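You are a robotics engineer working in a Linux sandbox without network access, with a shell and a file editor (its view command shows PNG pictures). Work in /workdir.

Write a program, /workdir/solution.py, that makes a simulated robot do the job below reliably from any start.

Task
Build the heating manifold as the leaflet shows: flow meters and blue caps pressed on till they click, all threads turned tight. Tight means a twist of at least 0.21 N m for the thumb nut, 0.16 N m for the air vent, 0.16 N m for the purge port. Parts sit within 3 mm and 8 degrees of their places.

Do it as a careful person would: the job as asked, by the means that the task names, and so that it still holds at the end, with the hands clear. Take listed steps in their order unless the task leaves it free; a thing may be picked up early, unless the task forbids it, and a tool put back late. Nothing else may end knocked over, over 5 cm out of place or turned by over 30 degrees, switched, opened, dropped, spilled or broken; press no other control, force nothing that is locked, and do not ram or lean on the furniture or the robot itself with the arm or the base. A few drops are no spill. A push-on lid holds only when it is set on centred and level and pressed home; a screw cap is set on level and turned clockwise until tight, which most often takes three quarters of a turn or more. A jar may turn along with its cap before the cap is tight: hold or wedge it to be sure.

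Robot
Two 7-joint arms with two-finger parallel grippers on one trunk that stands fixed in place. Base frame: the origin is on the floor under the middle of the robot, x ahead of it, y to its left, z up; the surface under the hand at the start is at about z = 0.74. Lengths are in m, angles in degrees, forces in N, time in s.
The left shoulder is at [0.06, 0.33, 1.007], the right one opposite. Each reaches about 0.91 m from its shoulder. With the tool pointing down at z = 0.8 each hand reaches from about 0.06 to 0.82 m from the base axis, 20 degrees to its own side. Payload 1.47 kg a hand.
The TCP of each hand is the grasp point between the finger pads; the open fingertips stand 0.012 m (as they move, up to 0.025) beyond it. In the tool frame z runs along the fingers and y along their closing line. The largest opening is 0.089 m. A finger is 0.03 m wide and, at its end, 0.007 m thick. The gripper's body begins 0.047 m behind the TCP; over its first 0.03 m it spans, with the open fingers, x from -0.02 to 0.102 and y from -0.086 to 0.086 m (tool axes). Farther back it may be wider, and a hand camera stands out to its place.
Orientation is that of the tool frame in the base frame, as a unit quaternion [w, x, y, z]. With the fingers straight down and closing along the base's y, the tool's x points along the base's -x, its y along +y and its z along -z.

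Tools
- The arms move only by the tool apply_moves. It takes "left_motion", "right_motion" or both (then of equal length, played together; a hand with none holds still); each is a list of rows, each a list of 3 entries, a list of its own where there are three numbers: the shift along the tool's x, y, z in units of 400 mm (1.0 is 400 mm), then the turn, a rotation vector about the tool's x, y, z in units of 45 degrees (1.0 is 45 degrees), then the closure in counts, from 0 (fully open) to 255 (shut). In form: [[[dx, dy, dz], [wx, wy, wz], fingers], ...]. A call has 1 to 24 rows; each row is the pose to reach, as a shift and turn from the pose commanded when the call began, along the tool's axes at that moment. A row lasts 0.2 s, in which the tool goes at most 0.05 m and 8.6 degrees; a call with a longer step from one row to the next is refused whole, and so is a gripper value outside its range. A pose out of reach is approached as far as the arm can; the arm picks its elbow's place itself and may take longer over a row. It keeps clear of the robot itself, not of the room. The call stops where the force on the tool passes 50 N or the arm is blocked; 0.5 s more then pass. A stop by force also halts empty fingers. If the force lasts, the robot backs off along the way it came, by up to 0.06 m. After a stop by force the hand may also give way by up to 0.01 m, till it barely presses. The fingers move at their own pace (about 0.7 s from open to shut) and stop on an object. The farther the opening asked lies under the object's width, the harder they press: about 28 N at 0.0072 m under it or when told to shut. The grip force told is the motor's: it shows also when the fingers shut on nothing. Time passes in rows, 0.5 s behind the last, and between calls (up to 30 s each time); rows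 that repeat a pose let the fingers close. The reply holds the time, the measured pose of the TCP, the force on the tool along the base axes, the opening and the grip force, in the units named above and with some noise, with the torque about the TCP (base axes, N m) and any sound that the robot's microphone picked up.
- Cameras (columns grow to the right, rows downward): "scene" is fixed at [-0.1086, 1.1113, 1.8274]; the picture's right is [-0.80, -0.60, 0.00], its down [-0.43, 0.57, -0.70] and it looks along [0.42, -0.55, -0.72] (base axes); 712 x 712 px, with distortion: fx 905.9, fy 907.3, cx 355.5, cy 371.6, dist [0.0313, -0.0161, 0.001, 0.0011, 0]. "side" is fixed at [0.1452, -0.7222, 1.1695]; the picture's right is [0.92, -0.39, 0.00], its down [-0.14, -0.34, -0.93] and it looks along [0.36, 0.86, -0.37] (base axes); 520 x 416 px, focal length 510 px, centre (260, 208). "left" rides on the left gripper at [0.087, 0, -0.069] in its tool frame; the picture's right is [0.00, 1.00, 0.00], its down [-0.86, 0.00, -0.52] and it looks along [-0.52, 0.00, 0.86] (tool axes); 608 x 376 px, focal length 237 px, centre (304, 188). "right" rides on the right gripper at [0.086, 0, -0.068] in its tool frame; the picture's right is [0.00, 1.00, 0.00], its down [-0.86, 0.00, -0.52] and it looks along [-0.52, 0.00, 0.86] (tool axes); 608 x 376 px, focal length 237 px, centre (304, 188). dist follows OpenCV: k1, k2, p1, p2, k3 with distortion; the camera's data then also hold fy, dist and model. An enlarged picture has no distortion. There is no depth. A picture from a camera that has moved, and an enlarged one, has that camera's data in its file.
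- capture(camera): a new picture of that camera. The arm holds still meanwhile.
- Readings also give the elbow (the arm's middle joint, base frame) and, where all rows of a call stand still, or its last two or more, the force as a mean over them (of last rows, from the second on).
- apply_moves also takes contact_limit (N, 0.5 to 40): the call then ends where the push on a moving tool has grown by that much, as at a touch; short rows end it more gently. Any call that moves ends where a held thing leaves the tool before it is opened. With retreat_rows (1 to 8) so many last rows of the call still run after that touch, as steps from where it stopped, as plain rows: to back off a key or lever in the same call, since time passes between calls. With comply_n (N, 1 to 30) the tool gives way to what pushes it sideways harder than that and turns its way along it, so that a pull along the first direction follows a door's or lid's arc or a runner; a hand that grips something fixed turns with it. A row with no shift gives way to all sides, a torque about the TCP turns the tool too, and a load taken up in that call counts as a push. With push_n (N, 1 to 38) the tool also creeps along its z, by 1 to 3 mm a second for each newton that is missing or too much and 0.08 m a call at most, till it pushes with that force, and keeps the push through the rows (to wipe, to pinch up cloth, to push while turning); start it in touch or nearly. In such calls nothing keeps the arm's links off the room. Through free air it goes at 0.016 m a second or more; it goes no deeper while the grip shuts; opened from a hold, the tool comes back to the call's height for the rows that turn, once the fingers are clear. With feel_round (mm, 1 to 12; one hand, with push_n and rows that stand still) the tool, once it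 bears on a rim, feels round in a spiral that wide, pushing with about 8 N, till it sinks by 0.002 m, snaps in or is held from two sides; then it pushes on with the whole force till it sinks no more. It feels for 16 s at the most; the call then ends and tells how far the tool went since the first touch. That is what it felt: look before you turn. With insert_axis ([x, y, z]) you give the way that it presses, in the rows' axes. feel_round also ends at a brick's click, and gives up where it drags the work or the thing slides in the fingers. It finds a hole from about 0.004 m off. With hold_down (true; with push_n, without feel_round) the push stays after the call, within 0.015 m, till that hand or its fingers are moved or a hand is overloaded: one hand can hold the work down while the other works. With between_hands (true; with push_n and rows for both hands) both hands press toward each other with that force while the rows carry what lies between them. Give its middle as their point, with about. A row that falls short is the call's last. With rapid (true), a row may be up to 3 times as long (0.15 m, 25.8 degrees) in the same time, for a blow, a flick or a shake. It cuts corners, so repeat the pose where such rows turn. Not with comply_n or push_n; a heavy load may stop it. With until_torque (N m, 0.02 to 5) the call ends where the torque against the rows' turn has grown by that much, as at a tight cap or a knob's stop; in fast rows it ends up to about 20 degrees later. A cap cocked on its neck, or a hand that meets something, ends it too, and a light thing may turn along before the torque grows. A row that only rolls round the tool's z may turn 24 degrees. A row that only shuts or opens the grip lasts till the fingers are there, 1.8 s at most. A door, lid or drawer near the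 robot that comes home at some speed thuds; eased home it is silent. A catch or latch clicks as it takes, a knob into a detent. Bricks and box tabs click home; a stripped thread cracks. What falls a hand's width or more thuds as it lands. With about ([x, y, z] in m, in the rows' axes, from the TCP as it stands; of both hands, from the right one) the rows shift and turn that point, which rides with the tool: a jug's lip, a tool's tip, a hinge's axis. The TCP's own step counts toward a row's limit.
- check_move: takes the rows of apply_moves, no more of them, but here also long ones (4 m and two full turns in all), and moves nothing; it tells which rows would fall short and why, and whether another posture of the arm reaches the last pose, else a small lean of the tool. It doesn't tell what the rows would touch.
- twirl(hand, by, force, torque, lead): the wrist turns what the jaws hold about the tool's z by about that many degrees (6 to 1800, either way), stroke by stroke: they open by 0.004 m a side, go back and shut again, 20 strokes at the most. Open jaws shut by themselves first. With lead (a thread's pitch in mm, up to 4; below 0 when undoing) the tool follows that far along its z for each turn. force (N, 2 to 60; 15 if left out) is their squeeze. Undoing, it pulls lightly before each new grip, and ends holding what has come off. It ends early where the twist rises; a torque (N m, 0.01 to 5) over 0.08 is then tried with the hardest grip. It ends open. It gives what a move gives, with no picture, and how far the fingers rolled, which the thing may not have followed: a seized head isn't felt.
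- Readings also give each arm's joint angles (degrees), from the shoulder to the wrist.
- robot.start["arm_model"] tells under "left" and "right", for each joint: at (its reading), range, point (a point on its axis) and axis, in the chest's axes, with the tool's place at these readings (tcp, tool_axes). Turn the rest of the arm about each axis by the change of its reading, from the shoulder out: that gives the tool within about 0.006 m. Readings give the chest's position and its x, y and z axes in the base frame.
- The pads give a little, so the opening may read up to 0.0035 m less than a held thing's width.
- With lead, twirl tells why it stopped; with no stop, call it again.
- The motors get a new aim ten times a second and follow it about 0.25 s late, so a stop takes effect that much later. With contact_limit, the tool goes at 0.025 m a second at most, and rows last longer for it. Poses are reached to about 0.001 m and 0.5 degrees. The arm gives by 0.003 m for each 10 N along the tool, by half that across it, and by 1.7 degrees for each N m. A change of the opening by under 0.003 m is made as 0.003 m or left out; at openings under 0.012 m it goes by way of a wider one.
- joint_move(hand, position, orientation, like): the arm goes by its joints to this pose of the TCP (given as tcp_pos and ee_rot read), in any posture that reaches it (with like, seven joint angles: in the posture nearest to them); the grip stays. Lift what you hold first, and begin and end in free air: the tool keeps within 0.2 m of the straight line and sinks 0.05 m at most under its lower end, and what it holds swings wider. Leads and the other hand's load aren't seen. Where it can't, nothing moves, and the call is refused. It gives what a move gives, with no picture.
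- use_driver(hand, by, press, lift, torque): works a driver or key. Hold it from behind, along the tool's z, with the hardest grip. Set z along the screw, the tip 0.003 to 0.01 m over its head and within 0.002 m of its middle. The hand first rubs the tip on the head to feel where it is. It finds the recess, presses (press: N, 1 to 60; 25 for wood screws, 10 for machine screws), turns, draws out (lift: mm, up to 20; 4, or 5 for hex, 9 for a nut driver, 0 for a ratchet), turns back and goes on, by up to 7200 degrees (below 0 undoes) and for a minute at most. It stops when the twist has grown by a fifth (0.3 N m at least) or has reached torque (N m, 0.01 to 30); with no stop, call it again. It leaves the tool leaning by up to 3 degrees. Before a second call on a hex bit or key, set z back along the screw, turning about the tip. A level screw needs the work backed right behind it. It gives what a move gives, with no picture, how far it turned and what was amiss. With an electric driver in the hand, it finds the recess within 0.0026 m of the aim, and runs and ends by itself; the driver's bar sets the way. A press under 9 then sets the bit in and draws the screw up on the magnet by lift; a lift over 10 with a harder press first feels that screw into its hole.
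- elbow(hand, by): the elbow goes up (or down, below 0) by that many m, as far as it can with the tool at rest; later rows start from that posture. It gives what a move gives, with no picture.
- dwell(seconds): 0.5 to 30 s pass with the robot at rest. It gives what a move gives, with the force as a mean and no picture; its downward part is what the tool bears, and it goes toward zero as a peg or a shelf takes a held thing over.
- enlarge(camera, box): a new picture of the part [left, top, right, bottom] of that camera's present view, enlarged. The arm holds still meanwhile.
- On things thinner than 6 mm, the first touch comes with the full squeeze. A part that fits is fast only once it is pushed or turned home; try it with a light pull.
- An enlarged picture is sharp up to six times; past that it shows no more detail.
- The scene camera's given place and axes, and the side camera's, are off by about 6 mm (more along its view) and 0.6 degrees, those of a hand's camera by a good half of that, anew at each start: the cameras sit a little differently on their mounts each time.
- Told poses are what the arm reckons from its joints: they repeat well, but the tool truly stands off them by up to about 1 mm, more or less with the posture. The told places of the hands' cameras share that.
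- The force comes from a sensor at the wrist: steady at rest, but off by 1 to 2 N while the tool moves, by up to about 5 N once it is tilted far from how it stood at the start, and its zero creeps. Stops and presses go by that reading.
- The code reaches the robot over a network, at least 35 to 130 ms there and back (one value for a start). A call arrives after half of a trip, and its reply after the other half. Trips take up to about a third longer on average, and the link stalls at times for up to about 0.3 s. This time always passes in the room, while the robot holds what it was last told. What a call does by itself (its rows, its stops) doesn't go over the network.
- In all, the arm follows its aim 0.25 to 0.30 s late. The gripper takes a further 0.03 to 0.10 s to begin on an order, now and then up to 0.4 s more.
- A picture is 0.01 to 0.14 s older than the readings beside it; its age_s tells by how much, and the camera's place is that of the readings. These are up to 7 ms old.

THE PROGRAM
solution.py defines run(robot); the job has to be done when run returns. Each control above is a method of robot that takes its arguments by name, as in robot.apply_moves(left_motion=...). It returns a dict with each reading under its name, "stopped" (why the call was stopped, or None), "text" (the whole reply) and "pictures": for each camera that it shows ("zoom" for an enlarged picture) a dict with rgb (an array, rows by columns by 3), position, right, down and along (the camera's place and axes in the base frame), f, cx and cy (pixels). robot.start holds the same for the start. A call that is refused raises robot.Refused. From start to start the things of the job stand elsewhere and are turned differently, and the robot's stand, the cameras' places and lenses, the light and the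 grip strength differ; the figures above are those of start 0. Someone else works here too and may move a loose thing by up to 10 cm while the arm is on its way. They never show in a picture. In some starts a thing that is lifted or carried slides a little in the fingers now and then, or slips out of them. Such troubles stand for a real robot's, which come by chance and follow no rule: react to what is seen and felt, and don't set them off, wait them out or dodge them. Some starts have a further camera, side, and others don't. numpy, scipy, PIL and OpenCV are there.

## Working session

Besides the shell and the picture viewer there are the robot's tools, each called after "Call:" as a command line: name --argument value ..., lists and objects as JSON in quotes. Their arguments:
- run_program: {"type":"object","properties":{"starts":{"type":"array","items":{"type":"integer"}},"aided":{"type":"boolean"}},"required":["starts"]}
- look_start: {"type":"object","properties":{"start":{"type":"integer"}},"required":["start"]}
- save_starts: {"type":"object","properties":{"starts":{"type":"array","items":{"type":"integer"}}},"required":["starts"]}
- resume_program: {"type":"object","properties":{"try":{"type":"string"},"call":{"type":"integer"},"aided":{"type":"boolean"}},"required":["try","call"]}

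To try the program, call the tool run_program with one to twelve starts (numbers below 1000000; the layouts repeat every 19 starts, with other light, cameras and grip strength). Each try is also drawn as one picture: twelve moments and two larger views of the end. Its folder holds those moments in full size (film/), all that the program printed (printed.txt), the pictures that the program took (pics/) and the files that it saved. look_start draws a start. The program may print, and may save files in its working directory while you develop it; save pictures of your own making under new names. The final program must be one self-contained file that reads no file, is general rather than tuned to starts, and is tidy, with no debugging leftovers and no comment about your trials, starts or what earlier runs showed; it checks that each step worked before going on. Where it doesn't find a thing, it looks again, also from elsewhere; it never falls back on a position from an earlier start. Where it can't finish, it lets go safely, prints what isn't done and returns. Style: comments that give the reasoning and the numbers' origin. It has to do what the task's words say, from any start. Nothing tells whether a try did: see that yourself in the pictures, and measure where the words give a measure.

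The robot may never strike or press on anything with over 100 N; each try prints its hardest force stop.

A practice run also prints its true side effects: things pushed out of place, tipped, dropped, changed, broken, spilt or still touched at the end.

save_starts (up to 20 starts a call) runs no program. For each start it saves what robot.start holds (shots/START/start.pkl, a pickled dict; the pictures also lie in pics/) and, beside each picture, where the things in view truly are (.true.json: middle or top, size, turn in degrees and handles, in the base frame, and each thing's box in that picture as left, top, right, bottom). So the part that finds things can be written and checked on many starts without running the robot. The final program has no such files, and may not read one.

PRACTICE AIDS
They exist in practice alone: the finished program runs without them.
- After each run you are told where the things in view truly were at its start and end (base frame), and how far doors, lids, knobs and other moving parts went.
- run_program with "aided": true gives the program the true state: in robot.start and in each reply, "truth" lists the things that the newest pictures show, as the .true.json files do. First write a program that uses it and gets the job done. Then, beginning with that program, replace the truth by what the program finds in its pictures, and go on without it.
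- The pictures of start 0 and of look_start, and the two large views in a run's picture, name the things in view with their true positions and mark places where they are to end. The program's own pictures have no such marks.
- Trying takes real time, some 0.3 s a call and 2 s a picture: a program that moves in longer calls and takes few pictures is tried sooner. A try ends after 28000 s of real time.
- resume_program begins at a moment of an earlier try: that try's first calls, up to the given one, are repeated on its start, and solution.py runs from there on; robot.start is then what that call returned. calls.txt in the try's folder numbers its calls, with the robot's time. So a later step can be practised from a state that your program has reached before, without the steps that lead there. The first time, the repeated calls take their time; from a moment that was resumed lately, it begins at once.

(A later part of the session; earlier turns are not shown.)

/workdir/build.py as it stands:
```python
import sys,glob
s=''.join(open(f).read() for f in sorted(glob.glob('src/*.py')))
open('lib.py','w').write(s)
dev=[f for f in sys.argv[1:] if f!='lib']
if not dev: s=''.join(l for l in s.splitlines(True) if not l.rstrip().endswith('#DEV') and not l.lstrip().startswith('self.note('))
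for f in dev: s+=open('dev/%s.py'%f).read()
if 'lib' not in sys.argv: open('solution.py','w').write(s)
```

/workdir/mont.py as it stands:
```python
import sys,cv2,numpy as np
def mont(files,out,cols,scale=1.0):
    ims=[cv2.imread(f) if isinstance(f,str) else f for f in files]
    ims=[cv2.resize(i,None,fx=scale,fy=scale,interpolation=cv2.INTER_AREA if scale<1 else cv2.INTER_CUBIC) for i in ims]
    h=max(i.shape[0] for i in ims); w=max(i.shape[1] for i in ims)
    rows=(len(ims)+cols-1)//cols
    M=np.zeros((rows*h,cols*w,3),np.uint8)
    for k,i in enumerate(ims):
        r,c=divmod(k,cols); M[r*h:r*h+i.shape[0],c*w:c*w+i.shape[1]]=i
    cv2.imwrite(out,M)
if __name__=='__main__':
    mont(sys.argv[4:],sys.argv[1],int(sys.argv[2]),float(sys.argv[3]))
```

```bash
cd /workdir; cat src/d_hand.py src/e_plan.py
```

```text
# --------------------------------------------------------------------- hands

FULL_OPENING = 88.9
SHOULDERS = {'left': (60, 330, 267), 'right': (60, -330, 267)}
PARKS = {'left': (280, 620, 300), 'right': (280, -420, 300)}        # where a hand waits while the other works


def skin(xs, ys, zs, spacing):
    """Points on a box's faces."""
    axes = [np.linspace(low, high, int(np.ceil((high - low) / spacing)) + 1) for low, high in (xs, ys, zs)]
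    points = np.stack(np.meshgrid(*axes), -1).reshape(-1, 3)
    return points[((points == points.min(0)) | (points == points.max(0))).any(1)]


FINGER_SKIN = np.vstack([solid.corners for solid in FINGER.solids[:3]] + [
    skin((-11, 11), (0, 7), (-4, 0), 4), skin((-15.4, 15.4), (0, 7), (-40, -4), 4), skin((-7.4, 7.4), (7, 14), (-37, -12), 4),
    skin((-18, 18), (0, 24), (-52, -37), 6), skin((-18, 18), (0, 38), (-60, -52), 8), skin((-18, 18), (0, 48), (-85, -60), 10)])
# The gripper's body (its first 30 mm from the task text), a box on its back, the camera with its
# bracket, and the wrist: 3 to 6 mm oversize.
PALM_SKIN = np.vstack([skin((-22, 22), (-58, 58), (-75, -44), 8), skin((-33, 33), (-58, 58), (-100, -75), 10),
                       skin((-44, 44), (-58, 58), (-160, -100), 15), skin((-63, -33), (-30, 30), (-124, -74), 10),
                       skin((80, 116), (-22, 22), (-104, -57), 9), skin((44, 100), (-12, 12), (-150, -85), 12),
                       skin((-55, 55), (-55, 55), (-320, -160), 28)])


@cache
def hand_skin(opening):
    """Points on the hand's surface, in the tool frame."""
    return np.vstack([carry(finger.pose, FINGER_SKIN) for finger in fingers(np.eye(4), opening)] + [PALM_SKIN])


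class Hand:
    """One arm with its gripper and camera."""

    def __init__(self, robot, side):
        self.robot, self.side, self.reply = robot, side, robot.start
        self.sign, self.other = (1, 'right') if side == 'left' else (-1, 'left')
        self.shoulder, self.park = np.array(SHOULDERS[side]), tool_pose(PARKS[side], 180)
        self.asked = self.opening           # the opening that the rows ask for
        self.load, self.in_hand = None, None        # the thing held, and its pose in the tool frame
        self.spoilt = []                    # poses at which something went wrong
        self.heard = ''
        self.table_tint = None
        told = robot.start['pictures'][side]
        self.size, self.focal = np.array(np.shape(told['rgb'])[1::-1]), told['f']
        axes = Rotation.from_matrix(np.transpose([told['right'], told['down'], told['along']]))
        self.mount = inv(self.pose) @ pose(np.array(told['position']) * 1000 - TABLE, axes.as_matrix())

    def read(self, name):
        return np.array(self.reply[f'{self.side}_{name}'])

    @property
    def pose(self):
        w, x, y, z = self.read('ee_rot')
        return pose(self.read('tcp_pos') * 1000 - TABLE, Rotation.from_quat([x, y, z, w]).as_matrix())

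    @property
    def at(self):
        return self.pose[:3, 3]

    @property
    def parked(self):
        return norm(self.at - self.park[:3, 3]) < 30

    @property
    def opening(self):
        return float(self.read('opening')) * 1000

    def call(self, control, **arguments):
        """Works a control; returns why it stopped early, if it did."""
        try:
            self.reply = getattr(self.robot, control)(**arguments)
        except self.robot.Refused as refusal:
            raise Trouble(f'the {self.side} arm refused a move: {refusal}') from None
        self.heard += str(self.reply.get('heard') or '')
        if self.load:
            self.load.pose = self.pose @ self.in_hand
            if self.opening < 3 and not self.asked:
                name, self.load = self.load.kind.name, None
                raise Trouble(f'the {name} slipped out of the {self.side} hand')
        return self.reply.get('stopped')

    def zoom(self, centre, times):
        """A new picture of the part round a pixel, enlarged."""
        half = self.size / 2 / times
        centre = np.clip(centre, half, self.size - half)
        reply = self.robot.enlarge(camera=self.side, box=[int(edge) for edge in (*centre - half, *centre + half)])
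        return View(reply['pictures']['zoom'], self)

    def close_up(self, points, most=3):
        """A new picture that just takes in these points."""
        local = carry(inv(self.pose @ self.mount), points)
        pixels = np.clip(local[:, :2] / np.maximum(local[:, 2:], 1) * self.focal + self.size / 2, 0, self.size)
        times = np.clip((self.size / (np.ptp(pixels, axis=0) + 40)).min(), 1.05, most)
        return self.zoom((pixels.min(0) + pixels.max(0)) / 2, times)

    def posture(self, tools):
        """How the arm stands at these poses with its elbow up: the shoulder's distance from the
        wrist (649 at most) and the angles of the last three joints.

        From the arm's model: upper arm 298, forearm 351 at 12.7 degrees to its own roll axis,
        then 76 across to the last axis and 247 along it to the TCP.
        """
        def unit(vectors):
            return vectors / (norm(vectors, axis=-1, keepdims=True) + 1e-9)

        along = tools[..., :3, 2]
        flange = tools[..., :3, 3] - 247 * along - self.shoulder
        across = unit(flange * (1, 1, 0))
        for _ in range(4):
            wrist = flange - 76 * across
            stretch, outward = norm(wrist, axis=-1, keepdims=True), unit(wrist * (1, 1, 0))
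            slope = (np.arcsin(wrist[..., 2:] / stretch) - np.radians(12.7)
                     - np.arccos(np.clip((351 ** 2 + stretch ** 2 - 298 ** 2) / (702 * stretch), -1, 1)))
            forearm = outward * np.cos(slope) + UP * np.sin(slope)
            across = unit(forearm - along * np.vecdot(forearm, along)[..., None])
        roll = np.arccos(np.clip(np.vecdot(unit(np.cross(forearm, along)), np.cross(UP, outward)), -1, 1))
        bend = np.arccos(np.clip(np.vecdot(forearm, along), -1, 1))
        wind = np.arctan2(np.vecdot(across, tools[..., :3, 1]), np.vecdot(across, tools[..., :3, 0]))
        return stretch[..., 0], *np.degrees([roll, bend, wind])

    def strain(self, tools):
        """How awkward these poses are: about 1 is noticeable, infinite is out of reach."""
        stretch, roll, bend, wind = self.posture(tools)
        lean = np.degrees(np.arccos(np.clip(-tools[..., 2, 2], -1, 1)))
        # The TCP and the wrist must keep away from the other arm, which stands between its shoulder and its park.
        ends = np.array([tools[..., :2, 3], tools[..., :2, 3] - 247 * tools[..., :2, 2]])
        from_shoulder = norm(ends - SHOULDERS[self.other][:2], axis=-1).min(0)
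        from_park = (self.sign * (ends[..., 1] - PARKS[self.other][1])).min(0)
        cost = sum(np.maximum(excess, 0) ** 2 for excess in (
            (stretch - 590) / 30, (190 - stretch) / 40, (roll - 60) / 30, (22 - bend) / 8, abs(wind) / 110, lean / 50,
            (330 - from_shoulder) / 40))
        for spoilt in self.spoilt:      # within 30 mm and 26 degrees
            gap = inv(spoilt) @ tools
            cost = cost + 4 * ((norm(gap[..., :3, 3], axis=-1) < 30) & (np.linalg.trace(gap[..., :3, :3]) > 2.8))
        possible = (stretch < 644) & (abs(wind) < 155) & (lean < 62) & (from_shoulder > 220) & (from_park > 250)
        return np.where(possible, cost, np.inf)

    def path(self, start, goal, bow=0):
        """Poses from start to goal in steps that a row may take (32 of 50 mm, 8.2 of 8.6 degrees).

        The hand turns the way round on which its last joint does not run out.
        In its middle the way is bent away from the shoulder by bow.
        """
        (lean0, yaw0), (lean1, yaw1) = lean_and_yaw(start), lean_and_yaw(goal)
        way, by = goal[:3, 3] - start[:3, 3], wrap(yaw1 - yaw0)
        about = wrap(heading(goal[:3, 3] - self.shoulder) - heading(start[:3, 3] - self.shoulder))
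        if abs(by) > 10 or abs(about) > 10:
            wound = self.posture(start)[3]
            joint = self.sign * self.read('joint angles')[6]
            by += 360 * round((self.posture(goal)[3] - joint - wrap(wound - joint) + about - by) / 360)
        outward = (start[:3, 3] + way / 2 - self.shoulder) * (1, 1, 0)
        count = int(max((norm(way) + np.pi * abs(bow)) / 32, (abs(by) + norm(lean1 - lean0)) / 8.2)) + 1
        return [shift(*(start[:3, 3] + way * part + outward / norm(outward) * bow * np.sin(np.pi * part)))
                @ turn(*(lean0 + (lean1 - lean0) * part)) @ tool_pose((0, 0, 0), yaw0 + by * part)
                for part in np.arange(1, count + 1) / count]

    def rows(self, start, poses):
        closure = 255 * (1 - self.asked / FULL_OPENING)
        steps = [inv(start) @ goal for goal in poses]
        return {f'{self.side}_motion': [[(step[:3, 3] / 400).tolist(), (rotation_vector(step) / 45).tolist(),
                                         float(np.clip(closure, 0, 255))] for step in steps]}

    def follow(self, poses, **options):
        """Runs through the poses and settles; returns why it stopped early, if it did.

        Rows count from the commanded pose, but are worked out from the measured one,
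        so that each call also takes out the error that the last one left.
        """
        start, poses = self.pose, list(poses) + [poses[-1]]
        while poses:
            now, poses = poses[:20], poses[20:]
            stopped = self.call('apply_moves', **self.rows(start, now), **options)
            if stopped:
                return stopped
            start = now[-1]
        return None

    def move(self, goal, **options):
        return self.follow(self.path(self.pose, goal), **options)

    def grip(self, opening):
        self.asked = float(np.clip(opening, 0, FULL_OPENING))
        self.follow([self.pose])

    def force(self):
        """The force on the tool at rest."""
        if f'{self.side}_mean force' not in self.reply:
            self.call('dwell', seconds=0.5)
        return self.read('mean force')

    def nudge(self, step, rolls=(), about=(0, 0, 0)):
        """Moves the commanded pose by a small step, rolls to and fro about an upright axis, and rests."""
        poses = [shift(*step + about) @ turn(z=roll) @ shift(*-np.array(about)) @ self.pose for roll in (*rolls, 0, 0, 0)]
        return self.call('apply_moves', **self.rows(self.pose, poses))

    def raise_elbow(self):
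        """Brings the elbow back over the line from shoulder to hand; it drifts off as the arm works."""
        outward = np.cross(UP, self.at - self.shoulder)
        if abs((self.read('elbow') * 1000 - TABLE - self.shoulder) @ outward) > 110 * norm(outward):
            self.call('elbow', hand=self.side, by=0.2)


# ------------------------------------------------------------------ planning

class Ground:
    """The heights of everything on the table, in cells of 2 mm, widened by several margins."""

    MARGINS = ((14, 0), (8, 0.4), (4, 1.5), (2, 5), (0, 20))    # each with the cost of having no more room than that
    CORNER, SHAPE = np.array([-200, -1000]), (750, 1150)

    def __init__(self, things):
        heights = np.zeros(self.SHAPE, np.float32)
        for thing in things + [Thing(MOUNT, shift(x, y)) for x, y, _ in SHOULDERS.values()]:
            points = thing.surface(1.9)[0]
            np.maximum.at(heights, self.cells(points), points[:, 2])
        self.heights = {margin: cv2.dilate(heights, cv2.getStructuringElement(cv2.MORPH_ELLIPSE, (margin + 1,) * 2))
                        for margin, _ in self.MARGINS}

    def cells(self, points):
        return tuple(((points[:, :2] - self.CORNER) / 2).astype(int).clip(0, np.subtract(self.SHAPE, 1)).T)

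    def over(self, points, margin=14):
        """How far the points could sink before one is beside or on something."""
        return (points[:, 2] - self.heights[margin][self.cells(points)]).min()

    def room(self, point):
        """How far it is from a point to the nearest thing."""
        return 2 * norm(np.argwhere(self.heights[0] > 0) - np.ravel(self.cells(point[None])), axis=1).min()

    def squeeze(self, tool, opening, least=2):
        """The cost of coming straight down to a pose; infinite if the hand has less than the least room."""
        points = carry(tool, hand_skin(round(opening)))
        if self.over(points, least) < 0.5:
            return np.inf
        return next(cost for margin, cost in self.MARGINS if self.over(points, margin) >= 0.5)


class Hold(NamedTuple):
    """Where a kind is held, and how it may be let go."""
    tips: float             # upright: the fingertips' height in the thing's frame
    station: float          # lying, or long: the place along it
    topple: float = 1       # let go leaning by this much, it still falls upright: its shape tells


# Bars are held at their balance point, between two outlets.  Parts that lie are held so far
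# from the foot that the fingers stay clear of what they are then stood on.
HOLDS = {SUPPLY: Hold(3, 5), RETURN: Hold(3, 5), STRAP: Hold(1.5, 0), NUT: Hold(4.5, 9, 62), RING: Hold(1.5, 6, 50),
         CAP: Hold(8, 24, 20), INSERT: Hold(13.5, 22), METER: Hold(21.5, 41), VENT: Hold(30, 40), PURGE: Hold(34, 38)}
# Long things as they may be rolled: the roll, the width then, and how far off the station the hold is.
# A bar on its side is held by its foot and the top of one of the middle ports.
FACES = {STRAP: [(roll, 10 if roll else 20, along) for roll in (0, 90, -90) for along in (0, -30, 30)],
         **dict.fromkeys(BARS, [(0, 32.4, 0), (180, 32.4, 0), *product((90, -90), [46], (22, -22))])}
STEMS = {METER: 12, INSERT: 12, VENT: 10, PURGE: 10}        # their lengths


def lowest_tip(tool, opening):
    return carry(tool, hand_skin(round(opening))[:2 * len(FINGER_SKIN)])[:, 2].min()


def pinch(thing, point, orientation, lowest, width=None):
    """The tool pose with the pads' lowest part over a point and the fingers down to this height,
    and how wide the thing is between them there."""
    def place(width):
        tool = orientation @ shift(11 * np.sin(2 * np.arcsin(orientation[2, 0])), 0, 5 - fingertip(width))
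        return shift(point[0], point[1], lowest - lowest_tip(tool, width)) @ tool

    if not width:
        width, seen_from = 0, inv(place(25))
        for solid in thing.kind.solids:
            core = carry(thing.pose, np.outer(np.linspace(*np.sort(solid.corners[:, 2])[[0, -1]], 12), UP))
            x, _, z = carry(seen_from, core).T
            if ((abs(x) < 16) & (abs(z - fingertip(25) + 20) < 21) & (core[:, 2] > lowest - 0.5)).any():
                width = max(width, 2 * norm(solid.corners[:, :2], axis=1).max())
    return place(width), width


def grasps(thing):
    """The ways to hold a thing as it rests: for each style, the width, a cost and tool poses.

    The poses of one style hold the thing alike, but for a turn about its axis.
    """
    kind, hold, foot, styles = thing.kind, HOLDS[thing.kind], thing.corners[:, 2].min(), {}
    if kind.long:
        for (roll, width, along), tilt, yaw in product(FACES[kind], (0, 15, 30, 45, -15, -30, -45), (90, 270)):
< truncated lines 288-297 >
...max(point[2], foot + 1.2))
            styles[tilt, upright] = width, 0, shift(*point[:2]) @ SPINS @ tool
    else:
        for tilt, flip, along in product((0, 20, 35, 45, 55, -20, -35, -45, -55), (0, 180), (0, 8, -22)):
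            if 6 <= hold.station + along <= kind.high[2] - 5:
                point = carry(thing.pose, (0, 0, hold.station + along))
                orientation = tool_pose((0, 0, 0), heading(thing.axis) + flip, tilt)
                tool, width = pinch(thing, point, orientation, max(foot + 1.2, point[2] - 12))
                styles[tilt, flip, along] = width, max(abs(tilt) - 45, 0) / 10 + 2 * (tilt < 0) + 2 * bool(along), [tool]
    return {style: grasp for style, grasp in styles.items() if grasp[0] >= 10}


def snatches(thing):
    """Rough holds from above, for a tight place: at any yaw, off the middle, or leaning toward a finger.

    Yields the width, a cost and the tool pose.  The pads must reach below the widest part.
    """
    points = np.vstack([thing.corners, thing.surface(2)[0]])
    foot, top = points[:, 2].min(), points[:, 2].max()
    highest = thing.middle[2] - 2.5 if lies(thing.pose) else top - 5
    for yaw, offset, roll in product(range(0, 360, 15), (0, -5, 5, -10, 10), (0, -10, 10, -20, 20)):
        level = tool_pose(thing.middle, yaw) @ shift(offset)
        local = carry(inv(level), points)
        ys = local[abs(local[:, 0]) < 16, 1]
        width, rise = np.ptp(ys), np.ptp(ys) * abs(np.sin(np.radians(roll))) / 2
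        for height, cost in ((foot + 1.5 + 1.5 * rise, 0), (highest - rise, 1)):
            if width < 80 and foot + 1 < height - rise and height + rise <= highest + 0.1:
                tips = shift(z=height - thing.middle[2]) @ level @ shift(y=ys.min() + width / 2) @ turn(x=roll)
                yield width, cost + abs(offset) / 4 + abs(roll) / 8 + width / 20, tips @ shift(z=-fingertip(width))


SPINS = np.array([turn(z=angle) for angle in range(0, 360, 15)])


def spins(kind):
    """The turns about its axis that leave a thing as good as it was."""
    return SPINS[:1] if kind in BARS else SPINS[::12] if kind.long else SPINS


class Reach(NamedTuple):
    cost: float
    tool: np.ndarray
    opening: float


class Move(NamedTuple):
    """One hand takes a thing and puts it at a stop: a pose, on a host or (None) on the table."""
    cost: float
    hand: Hand
    take: Reach
    give: Reach
    width: float
    host: Thing
    stop: np.ndarray
    rough: bool = False     # the thing may turn in the fingers


class Planner:
    """Finds the cheapest few moves that bring one thing somewhere.

    On the way a part can be stood in a wooden block, which gets a lying one upright, or be put
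    down on the table, which turns it, brings it nearer or hands it to the other arm.
    """

    def __init__(self, thing, hands, things, spots):
        self.thing, self.kind, self.hands, self.spots = thing, thing.kind, hands, spots
        # A move is worth about a pose at the very end of the reach, and more once some have been made.
        self.each_move = 4 + 3 * thing.moves
        others = [other for other in things if other is not thing]
        self.ground, self.holes = Ground(others), []
        self.known_takes, self.known_releases, self.known_gives, self.known_routes = {}, {}, {}, {}
        for block, y in product([other for other in others if other.kind is BLOCK and self.kind in STEMS], BLOCK_HOLES):
            seat = block.pose @ shift(0, y, BLOCK_TOP - STEMS[self.kind])
            if self.ground.over(seat[None, :3, 3] + UP * 20) > 0 and norm(seat[:2, 3] - thing.middle[:2]) > 10:
                self.holes.append((block, seat))

    def reach(self, hand, tools, width, costs=0, tight=False):
        """The best of these poses for a hand that opens a little wider than width, or None."""
        tools, best = np.reshape(tools, (-1, 4, 4)), Reach(np.inf, None, 0)
        strains = hand.strain(tools) + costs
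        for index in np.argsort(strains):
            for spare, cost in ((14, 0), (7, 1), (4, 4))[:2 + tight]:
                if strains[index] + cost < best.cost:
                    cost += strains[index] + self.ground.squeeze(tools[index], width + spare, 0 if tight else 2)
                    best = min(best, Reach(cost, tools[index], width + spare), key=lambda reach: reach.cost)
        return best if np.isfinite(best.cost) else None

    def takes(self, at):
        if at.tobytes() not in self.known_takes:
            self.known_takes[at.tobytes()] = [
                (hand, style, width, cost, take) for style, (width, cost, tools) in grasps(Thing(self.kind, at)).items()
                for hand in self.hands if (take := self.reach(hand, tools, width))]
        return self.known_takes[at.tobytes()]

    def releases(self, style, grip, width, slope):
        """The ways to let go over the origin so that the thing comes to rest with its axis at this slope.

        The hand tilts by 60 degrees at most, and its fingers need room over the table, so
        the last bit of a turn and a fall of up to 12 mm may be left to the thing's weight.
        """
        if (style, slope) not in self.known_releases:
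            found = self.known_releases[style, slope] = []
            x, _, z = (tool_pose((0, 0, 0), 0) @ inv(grip))[:3, 2]
            upright = float(np.clip(-np.degrees(np.arctan2(x, z)), -60, 60))
            for tilt in {style[0], round(upright), *range(-60, 61, 15)}:
                tool = tool_pose((0, 0, 0), 0, tilt)
                held = Thing(self.kind, tool @ inv(grip))
                lean, foot = abs(angle_between(held.axis, UP) - slope), held.corners[:, 2].min()
                fall = max(1.1 + foot - lowest_tip(tool, width), 0)
                if lean < (25 if 45 < slope < 135 else HOLDS[self.kind].topple) and fall < (12 if self.kind is not INSERT or slope else 1):
                    found.append((lean / 10 + fall / 3, shift(*-held.middle[:2], fall - foot) @ tool))
        return self.known_releases[style, slope]

    def give(self, hand, style, grip, width, host, stop):
        """The best pose at which a hand with this hold leaves the thing at a stop, or None."""
        key = hand, style, stop.tobytes()
        if key not in self.known_gives:
            tools, costs = stop @ spins(self.kind) @ grip, 0
            if host and host.kind is BLOCK:     # if the fingers are in the way, 3 mm of the stem in the hole will do
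                fall = max(STEMS[self.kind] + 1.1 - lowest_tip(grip, width), 0)
                tools = shift(z=fall) @ tools if fall < STEMS[self.kind] - 3 else []
            elif not host and self.kind.long:
                if self.kind is STRAP and lies(grip):       # held on its edge: from 40 degrees it falls flat
                    tools = [stop @ spin @ STRAP.tipped(roll) @ grip for spin in spins(STRAP) for roll in (40, -40)]
                tools = [shift(z=max(1.1 - lowest_tip(tool, width + 7), 0)) @ tool for tool in tools]
            elif not host:
                tools, costs, over = [], [], shift(*carry(stop, self.kind.middle)[:2])
                for cost, tool in self.releases(style, grip, width, round(angle_between(stop[:3, 2], UP))):
                    turns = [turn(z=heading(stop[:3, 2]) - heading((tool @ inv(grip))[:3, 2]))] if lies(stop) else SPINS
                    tools += list(over @ turns @ tool)
                    costs += [cost] * len(turns)
            self.known_gives[key] = self.reach(hand, tools, width, np.array(costs)) if len(tools) else None
        return self.known_gives[key]

    def move(self, at, host, stop, straight=False):
        """The cheapest move from a pose to a stop, or None; straight is with the fingers along its axis."""
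        moves = []
        for hand, style, width, cost, take in self.takes(at):
            grip = inv(at) @ take.tool
            if (not straight or grip[2, 2] < -0.98) and (give := self.give(hand, style, grip, width, host, stop)):
                moves.append(Move(cost + take.cost + give.cost + self.each_move, hand, take, give, width, host, stop))
        return min(moves, key=lambda move: move.cost, default=None)

    def stops(self, rest):
        """Free places on the table for the thing to rest in this way."""
        yaws = range(0, 360, 45) if lies(rest) or self.kind.long else [0]
        points = Thing(self.kind, rest).surface(4)[0] * (1.3, 1.3, 0)
        places = [shift(*spot) @ turn(z=yaw) for spot in self.spots for yaw in yaws]
        free = [place for place in places if self.ground.over(carry(place, points)) >= 0]
        return [(None, place @ rest) for place in free[:120]]

    @cached_property
    def upright_stops(self):
        return self.holes + ([] if lies(self.kind.rests[0]) else self.stops(self.kind.rests[0]))

    @cached_property
    def lying_stops(self):
        """Not for long things, which gain nothing by it."""
        rests = [rest for rest in self.kind.rests if lies(rest) and not self.kind.long]
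        return self.stops(rests[0]) if rests else []

    def route(self, at, host, seat, count):
        """The cheapest way to a seat in exactly count moves: its cost and its first move."""
        if (at.tobytes(), count) not in self.known_routes:
            options = [(np.inf, None)]
            if count == 1:
                options += [(move.cost, move) for move in [self.move(at, host, seat, straight=True)] if move]
            for stop in self.upright_stops if count == 2 else self.lying_stops if count == 3 else []:
                if move := self.move(at, *stop):
                    detour = (norm(stop[1][:2, 3] - at[:2, 3]) + norm(stop[1][:2, 3] - seat[:2, 3])) / 500
                    wobbly = 2 * (self.kind is INSERT and not stop[0])      # it stands on a thin stem
                    options.append((move.cost + detour + wobbly + self.route(stop[1], host, seat, count - 1)[0], move))
            self.known_routes[at.tobytes(), count] = min(options, key=lambda option: option[0])
        return self.known_routes[at.tobytes(), count]

    def toward(self, host, seat):
        """The cost and the first move of the best way to a seat; the move is None if there is no way."""
        best = np.inf, None
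        for count in (1, 2, 3):
            if best[0] > count * (self.each_move + 2):
                best = min(best, self.route(self.thing.pose, host, seat, count), key=lambda option: option[0])
        return best

    def aside(self):
        """A move that just gets the thing away from where it is to where there is room, or None."""
        at, rests = self.thing.pose, self.kind.rests
        if self.kind.long:      # turned back toward its foot as far as a leaning hand can
            rest = next(rest for rest in sorted(rests, key=lambda rest: -rest[2, 2])
                        if self.kind is STRAP or rest[2, :3] @ at[2, :3] > 0.6)
        else:
            rest = min(rests, key=lambda rest: abs(rest[2, 2] - at[2, 2]))
        stops = [stop for _, stop in self.stops(rest) if norm(stop[:2, 3] - at[:2, 3]) > 80]
        moves = (self.rolls() or [move for stop in stops if (move := self.move(at, None, stop))]
                 or (self.drags() if self.kind in BARS else self.snatch(stops)))
        return min(moves, key=lambda move: move.cost - min(self.ground.room(move.stop[:3, 3]), 100) / 20, default=None)

    def rolls(self):
        """Moves that roll a fallen bar back toward its foot, by the hexagon or the square tube at one end.

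        Leaning by more than 35 degrees, the lower finger would meet the table.  It is enough to get
        the bar over its next edge; the last of these is at 45 degrees.
        """
        moves, at = [], self.thing.pose
        rolled = np.degrees(np.arctan2(-at[2, 0], at[2, 2]))
        if self.kind not in BARS or abs(rolled) < 30:
            return []
        flats = [(150, 36, flat) for flat in range(30, 360, 60)] + [(115, 32.4, flat) for flat in range(0, 360, 90)]
        for hand, end, (station, width, flat), yaw, tilt, most in product(
                self.hands, (-1, 1), flats, (90, 270), (0, 25, -25), (35, 20, 8)):
            lean = wrap(rolled + flat)
            by = np.clip(lean - rolled, -most, most) - lean
            if abs(lean) < 45 and abs(rolled + by) < (33 if abs(rolled) < 90 else abs(rolled) - 24):
                grip = turn(y=flat) @ tool_pose((0, end * station, abs(tilt) / 8), yaw, tilt) @ shift(z=-fingertip(width))
                take, give = (self.reach(hand, tool, width, tight=True) for tool in (at @ grip, at @ turn(y=by) @ grip))
                if take and give:
                    moves.append(Move(take.cost + give.cost - abs(by) / 10, hand, take, give, width, None, at @ turn(y=by), True))
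        return moves

    def drags(self):
        """Moves that draw a hemmed-in bar by one end, lengthwise or round its other end, to where it can be lifted."""
        moves, at = [], self.thing.pose
        flat = at @ turn(y=90 * round(np.degrees(np.arctan2(at[2, 0], at[2, 2])) / 90))
        underside = self.thing.surface(6, -UP)[0] + 8 * UP
        for end, (pull, by) in product((-1, 1), ((40, 0), (70, 0), (0, 12), (0, -12), (40, 12), (40, -12))):
            pivot = shift(*carry(at, (0, -140 * end, 0)))
            motion = shift(*at[:3, 1] * (1, 1, 0) * end * pull) @ pivot @ turn(z=by) @ inv(pivot)
            if not self.takes(motion @ at):
                continue
            bumps = np.mean(carry(motion, underside)[:, 2] < self.ground.heights[0][self.ground.cells(carry(motion, underside))])
            for hand, yaw, tilt in product(self.hands, (90, 270), (0, 25, -25)):
                tool = flat @ tool_pose((0, 115 * end, 0), yaw, tilt) @ shift(z=-fingertip(32.4))
                take, give = (self.reach(hand, where, 32.4, tight=True) for where in (tool, motion @ tool))
                if take and give:
                    moves.append(Move(take.cost + give.cost + 300 * bumps, hand, take, give, 32.4, None, motion @ at, True))
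        return moves

    def snatch(self, stops):
        """Rough moves with each hand's best hold.  The thing is let go with the fingers straight down."""
        moves, holds = [], [] if self.kind.long else list(snatches(self.thing))
        for hand in self.hands:
            takes = [(take, width) for width, cost, tool in holds if (take := self.reach(hand, tool, width, cost, tight=True))]
            for take, width in sorted(takes, key=lambda pair: pair[0].cost)[:1]:
                tool = tool_pose((0, 0, 0), 0)
                held = Thing(self.kind, tool @ inv(take.tool) @ self.thing.pose)
                tool = shift(*-held.middle[:2], max(-held.corners[:, 2].min(), fingertip(width) + 1.1)) @ tool
                moves += [Move(take.cost + give.cost, hand, take, give, width, None, stop, rough=True) for stop in stops
                          if (give := self.reach(hand, shift(*carry(stop, self.kind.middle)[:2]) @ SPINS @ tool, width))]
        return moves
```

```bash
cd /workdir; cat src/f_bench.py; cat off.py sv.py
```

```text
# ------------------------------------------------------- knowing the table

# Where each hand looks from, so that the pictures overlap and cover all that the arms can reach.
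LOOKOUTS = {'left': ((330, 250), (520, 250), (520, 560), (330, 560)),
            'right': ((330, -280), (520, -280), (520, -20), (330, -20))}


# Each further look over the table is taken from places that are off these by so much.
DETOURS = ((0, 0), (-30, 70), (30, -70), (40, 90), (-50, -90))


def lookout(x, y):
    """A pose from which the camera sees about 500 by 350 mm round a spot, steeply from above."""
    return tool_pose((x, y, 300), 180, np.interp(x, (330, 520), (20, 37)))


class Bench:
    """What is known of the things on the table, and how the hands get about over them."""

    def __init__(self, robot):
        self.hands = [Hand(robot, side) for side in ('left', 'right')]
        self.things, self.area, self.walls, self.spots = [], None, None, []
        self.doubted = []           # things that were not where they were thought to be
        self.detours = cycle(DETOURS)

    def all(self, kind):
        return [thing for thing in self.things if thing.kind is kind]

    def group(self, host):
        """A thing with all that has been put in or on it."""
        return [host] + [rider for thing in self.things if thing.host is host for rider in self.group(thing)]

    def apart_from(self, things):
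        return [thing for thing in self.things if thing not in things]

    def look_over(self, hand, detour):
        """Takes a picture from each of a hand's lookouts, and yields it while the hand is still there."""
        for spot in LOOKOUTS[hand.side]:
            self.travel(hand, lookout(*np.add(spot, detour)), FULL_OPENING)
            hand.grip(FULL_OPENING)
            yield hand.zoom((304, 141), 4 / 3)      # leaves out the gripper's body

    def survey(self):
        """Learns how the cameras sit and see, and finds the table and the things on it."""
        first, views = [View(hand.robot.start['pictures'][hand.side], hand) for hand in self.hands], []
        detour = next(self.detours)
        for hand in self.hands:
            own, close = [], []
            for view, opening in zip(self.look_over(hand, detour), (60, 30, 45, 10)):
                own.append(view)
                hand.grip(opening)
                close.append(hand.zoom((304, 242 + opening / 3), 304 / (80 + 0.8 * opening)))
            calibrate(hand, close)
            hand.table_tint = table_tint(own)
            views += own
        self.area = find_table(views)
        self.note('survey', None, first + views)
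        find(LARGE, views + first, self.things, self.area)
        find(KINDS, views, self.things, self.area)
        self.note('found', None, [], len(self.things), min(thing.dbg for thing in self.things))
        for _ in range(2):
            if any(lacking(kind, self.things) for kind in KINDS):
                self.review()
        # The table's edges are not known well, but between the parts there surely is table.
        self.walls = ConvexHull([thing.middle[:2] for thing in self.things if thing.kind is not LEAFLET]).equations
        spots = plan(self.area, 50).reshape(-1, 2)
        self.spots = sorted(spots[self.astray(spots) < 0], key=lambda spot: norm(spot - (420, 150)))

    def astray(self, points):
        """How far points are outside the patch of table that the parts first lay on."""
        return (points[:, :2] @ self.walls[:, :2].T + self.walls[:, 2]).max(1)

    def review(self):
        """Looks over the table again, from other places, and brings what is known up to date."""
        detour = next(self.detours)
        views = [view for hand in self.hands for view in self.look_over(hand, detour)]
        self.note('review', None, views)
        hosts = [thing for thing in self.things if not thing.host and len(self.group(thing)) > 1]
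        for group in map(self.group, hosts):
            whole = as_one(group)
            for seen in find([whole.kind], views, self.apart_from(group), self.area, [whole]):
                motion = seen.pose @ inv(whole.pose)
                self.note('group', group[0], [], seen.dbg, seen.middle - whole.middle)
                if abs(seen.corners - whole.corners).max() > 3:        # else close looks knew it better
                    for thing in group:
                        thing.pose = motion @ thing.pose
        former = [thing for thing in self.things if not thing.host and thing not in hosts and thing.kind is not LEAFLET
                  and sureness(copy(thing), views, self.apart_from([thing]), 2) < 0.35]
        self.note('gone', None, [], *[(t.kind.name, t.middle) for t in former])
        self.things, self.doubted = self.apart_from(former), former + self.doubted
        found = find(LARGE, views, self.things, self.area, self.doubted) + find(KINDS, views, self.things, self.area, self.doubted)
        for thing in found:
            self.note('found', thing, [], thing.middle, angle_between(thing.axis, UP), thing.dbg)
            if thing.kind not in LARGE and not self.examine(thing, 0.25 - 0.07 * thing.doubts):
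                self.doubt(thing)
        # What does not show from afar is sought from close by, round where it last was.  A large
        # thing may just be hidden, so it is taken to be where it was till a close look says otherwise.
        for thing in sorted(self.doubted, key=lambda thing: thing.doubts):
            if lacking(thing.kind, self.things) and thing.doubts < 4 and thing not in found:
                if thing.kind in LARGE and not thing.doubts or self.examine(thing, 0.3, spread=90):
                    self.things.append(thing)
                    self.note('restored', thing, [], thing.middle, thing.doubts)
                else:
                    thing.doubts += 1
        self.doubted = [thing for thing in self.doubted if lacking(thing.kind, self.things) and thing not in self.things]

    def peer(self, spot, others, count, spread=35):
        """Close views of a spot that the others do not hide, from different sides."""
        tools = np.array([shift(*spot) @ tool_pose((0, 0, 0), yaw, tilt) @ shift(z=-120)
                          for yaw in range(0, 360, 30) for tilt in (-30, 0, 20)])
        sights = carry(inv(shift(*spot)), (tools @ self.hands[0].mount)[:, :3, 3])
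        sights /= norm(sights, axis=1, keepdims=True)
        # Best is a clear view from 35 degrees off the vertical, and then one from across that.
        costs, views = 20 * np.isfinite(cast(spot + UP, sights, others)[0]) + 8 * abs(sights[:, 2] - 0.82), []
        for _ in range(count):
            options = [(costs + np.minimum(hand.strain(tools), 50) + 2 * hand.parked, hand) for hand in self.hands]
            totals, hand = min(options, key=lambda option: option[0].min())
            self.travel(hand, tools[totals.argmin()], FULL_OPENING)
            hand.grip(FULL_OPENING)
            views.append(hand.close_up(spot + skin((-spread, spread), (-spread, spread), (-5, 5), 2 * spread)))
            costs = costs + 15 * np.maximum(sights @ sights[totals.argmin()] - 0.65, 0)
        return views

    def examine(self, thing, least=0.25, spread=40):
        """Looks closely from two sides for a thing that may have tumbled; returns whether it is there.

        It may also have fallen into the hole that one of its kind was lost over.
        """
        others = self.apart_from([thing])
        views = self.peer(thing.middle, others, 2, spread)
        hunches = [thing] + [lost for lost in self.doubted if lost.kind is thing.kind and lost.host and lost is not thing]
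        sure, best = identify(hunches, views, others, spread + 5)
        if sure > least:
            thing.doubts *= norm(best.middle - thing.middle) < 5
            thing.pose, thing.perched, thing.host = best.pose, best.perched, best.host
        self.note('examine', thing, views, thing.middle, *DBG)
        return sure > least

    def doubt(self, thing):
        """Takes a thing off the map, till it is seen again."""
        thing.doubts += 1
        self.things, self.doubted = self.apart_from([thing]), [thing] + self.doubted

    def travel(self, hand, goal, opening=None):
        """Goes up, across and down to the goal, or to as low over it as is well clear of everything.

        There is room to go to the given opening there.  The other arm gets out of the way first.
        """
        for other in self.hands:
            if other is not hand and not other.parked:
                self.cross(other, other.park)
        self.cross(hand, goal, opening)

    def cross(self, hand, goal, opening=None, over_table=30):
        ground, start = Ground(self.apart_from([hand.load])), hand.pose
        body = np.vstack([hand_skin(round(hand.opening)), hand_skin(round(opening or hand.opening))])
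        if hand.load:
            body = np.vstack([body, carry(inv(start), np.vstack([hand.load.corners, hand.load.surface(8, -UP)[0]]))])

        def floor(tool):
            """The least height of the TCP.  A load is carried low, so that it has not far to fall."""
            points = carry(tool, body)
            return tool[2, 3] - min(ground.over(points) - 20, points[:, 2].min() - (over_table if hand.load else 60))

        def at_height(tool, height):
            return shift(z=height - tool[2, 3]) @ tool

        routes = []
        for bow in (0, -70, 70, -140, 140):
            poses = [start] + hand.path(start, goal, bow)
            between = [pose((a[:3, 3] + b[:3, 3]) / 2, a[:3, :3]) for a, b in zip(poses, poses[1:])] + [goal]
            floors = np.maximum([floor(tool) for tool in poses], [floor(tool) for tool in between])
            floors[0] = max(floors[0], start[2, 3])
            # The arm follows a row late and cuts corners, so it climbs a row early, by 35 mm a row.
            rows = abs(np.subtract.outer(*[np.arange(len(poses))] * 2))
            heights = np.maximum((floors - 35 * np.maximum(rows - 1, 0)).max(1), 0 if hand.load else min(start[2, 3], goal[2, 3]))
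            poses = np.array(list(map(at_height, poses, heights)))
            cost = np.minimum(hand.strain(poses), 20).max() + heights.mean() / 25 + abs(bow) / 200
            if hand.load:       # it must not fall far, nor off the table
                cost += heights.mean() / 12 + max(self.astray(poses[:, :3, 3]).max(), 0) / 3
            routes.append((cost, list(poses)))
        poses = min(routes, key=lambda route: route[0])[1]
        goal = at_height(goal, max(goal[2, 3], floor(goal)))
        stopped = hand.follow(hand.path(start, poses[0]) + poses + poses[-1:] + hand.path(poses[-1], goal))
        hand.raise_elbow()
        if stopped or norm(hand.at - goal[:3, 3]) > 20 or norm(rotation_vector(inv(goal) @ hand.pose)) > 10:
            hand.spoilt.append(goal)
            raise Trouble(f'the {hand.side} hand did not get where it was sent ({stopped or "out of reach"})')

    def refit(self, host, views, play=1):
        """Fits a thing with its riders anew; the told height of the hand is only good to 1 mm."""
        group = self.group(host)
        return fit(group, views, self.apart_from(group), (play, play, 0.5, 0.05, 0.05, play / 2),
                   [scale for scale in (4, 2, 1, 0.5) if scale <= 2 * play])
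# offline helpers
import pickle,glob,json,os,time,sys
os.system('python3 build.py lib')
from lib import *
from mont import mont
np.set_printoptions(precision=2,suppress=True,linewidth=200)
class FH:
    def __init__(s,side,mount): s.side=side; s.mount=mount; s.table_tint=None
def survey(k,cal=True):
    L=pickle.load(open(glob.glob('runs/01[89]_start%d'%k)[0]+'/log.pkl','rb')); H={}; V=[]
    for l in L:
        h=H.setdefault(l['side'],FH(l['side'],l['mount'])); h.pose=l['tool']; h.opening=l['opening']; v=View(l,h); v.tag=l['tag']; v.rgb=l['rgb']; V.append(v)
    if cal:
        C=pickle.load(open('cal.pkl','rb'))
        for s in H: H[s].mount=C[k,s]
    return H,V
NAME={k.name:k for k in KINDS}
def true_thing(t):
    k=NAME[t['name']]; c=np.array(t['centre'])*1000-TABLE; y=t['yaw']
    if k is PLATE: return Thing(k,shift(c[0],c[1],0)@turn(z=y+90))
    if k in(SUPPLY,RETURN): return Thing(k,shift(*c)@turn(z=y)@shift(10,7.5 if k is SUPPLY else -7.5,-6)@turn(z=90))
    if t['tilt']>45: return Thing(k,shift(c[0],c[1],0)@turn(z=y)@[r for r in k.rests if lies(r)][0])
    return Thing(k,shift(*c)@turn(z=y)@shift(*-k.middle))
def truth(k):
    T={}
    for f in glob.glob('shots/%d/pics/*.true.json'%(k%19)):
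        for t in json.load(open(f))['things']: T[(t['name'],tuple(t['centre']))]=t
    return [true_thing(t) for t in T.values()]
def overlay(v,things,others=None,s=1,col=(0,255,0),im=None):
    if im is None: im=cv2.resize(np.ascontiguousarray(v.rgb[:,:,::-1]),None,fx=s,fy=s,interpolation=cv2.INTER_CUBIC)
    for u in (v.project(np.reshape(v.outline(things,v.fingers if others is None else others)[0],(-1,3)))[0]+.5)*s-.5: cv2.circle(im,(int(u[0]*16),int(u[1]*16)),8,col,-1,cv2.LINE_AA,4)
    return im
def settint(H,V):
    for h in H.values():
        h.table_tint=table_tint([v for v in V if v.hand is h and v.tag=='survey'])
def note(run,n):
    d=pickle.load(open('runs/%s/n%03d.pkl'%(run,n),'rb')); d['rgb']=cv2.imdecode(d['jpg'],1)
    m,tt,_=d['hands'][d['side']=='right']; h=FH(d['side'],m); h.table_tint=tt; h.pose=d['tool']; h.opening=d['opening']
    v=View(d,h); v.rgb=d['rgb']; K=[Thing(NAME[t[0]],t[1]) for t in d['things']]
    for t,(_,_,p,i) in zip(K,d['things']): t.perched=p; t.host=None if i is None else K[i]
    return v,K,(None if d['index'] is None else K[d['index']]),d
# sv.py run n n n [run n n]  -> v/a.png  (negative n: no overlay)
from off import *
ims=[]
for a in sys.argv[1:]:
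    if '_' in a: run=a; continue
    v,K,t,d=note(run,abs(int(a))); im=overlay(v,K if int(a)>0 else [])
    cv2.putText(im,'%s %s %s'%(run,a,d['tag']),(4,14),0,.45,(255,0,255),1); ims.append(im)
c=2 if len(ims)<7 else 3
ims+=[ims[0]*0]*(-len(ims)%c)
cv2.imwrite('v/a.png',np.vstack([np.hstack(ims[i:i+c]) for i in range(0,len(ims),c)]))
```

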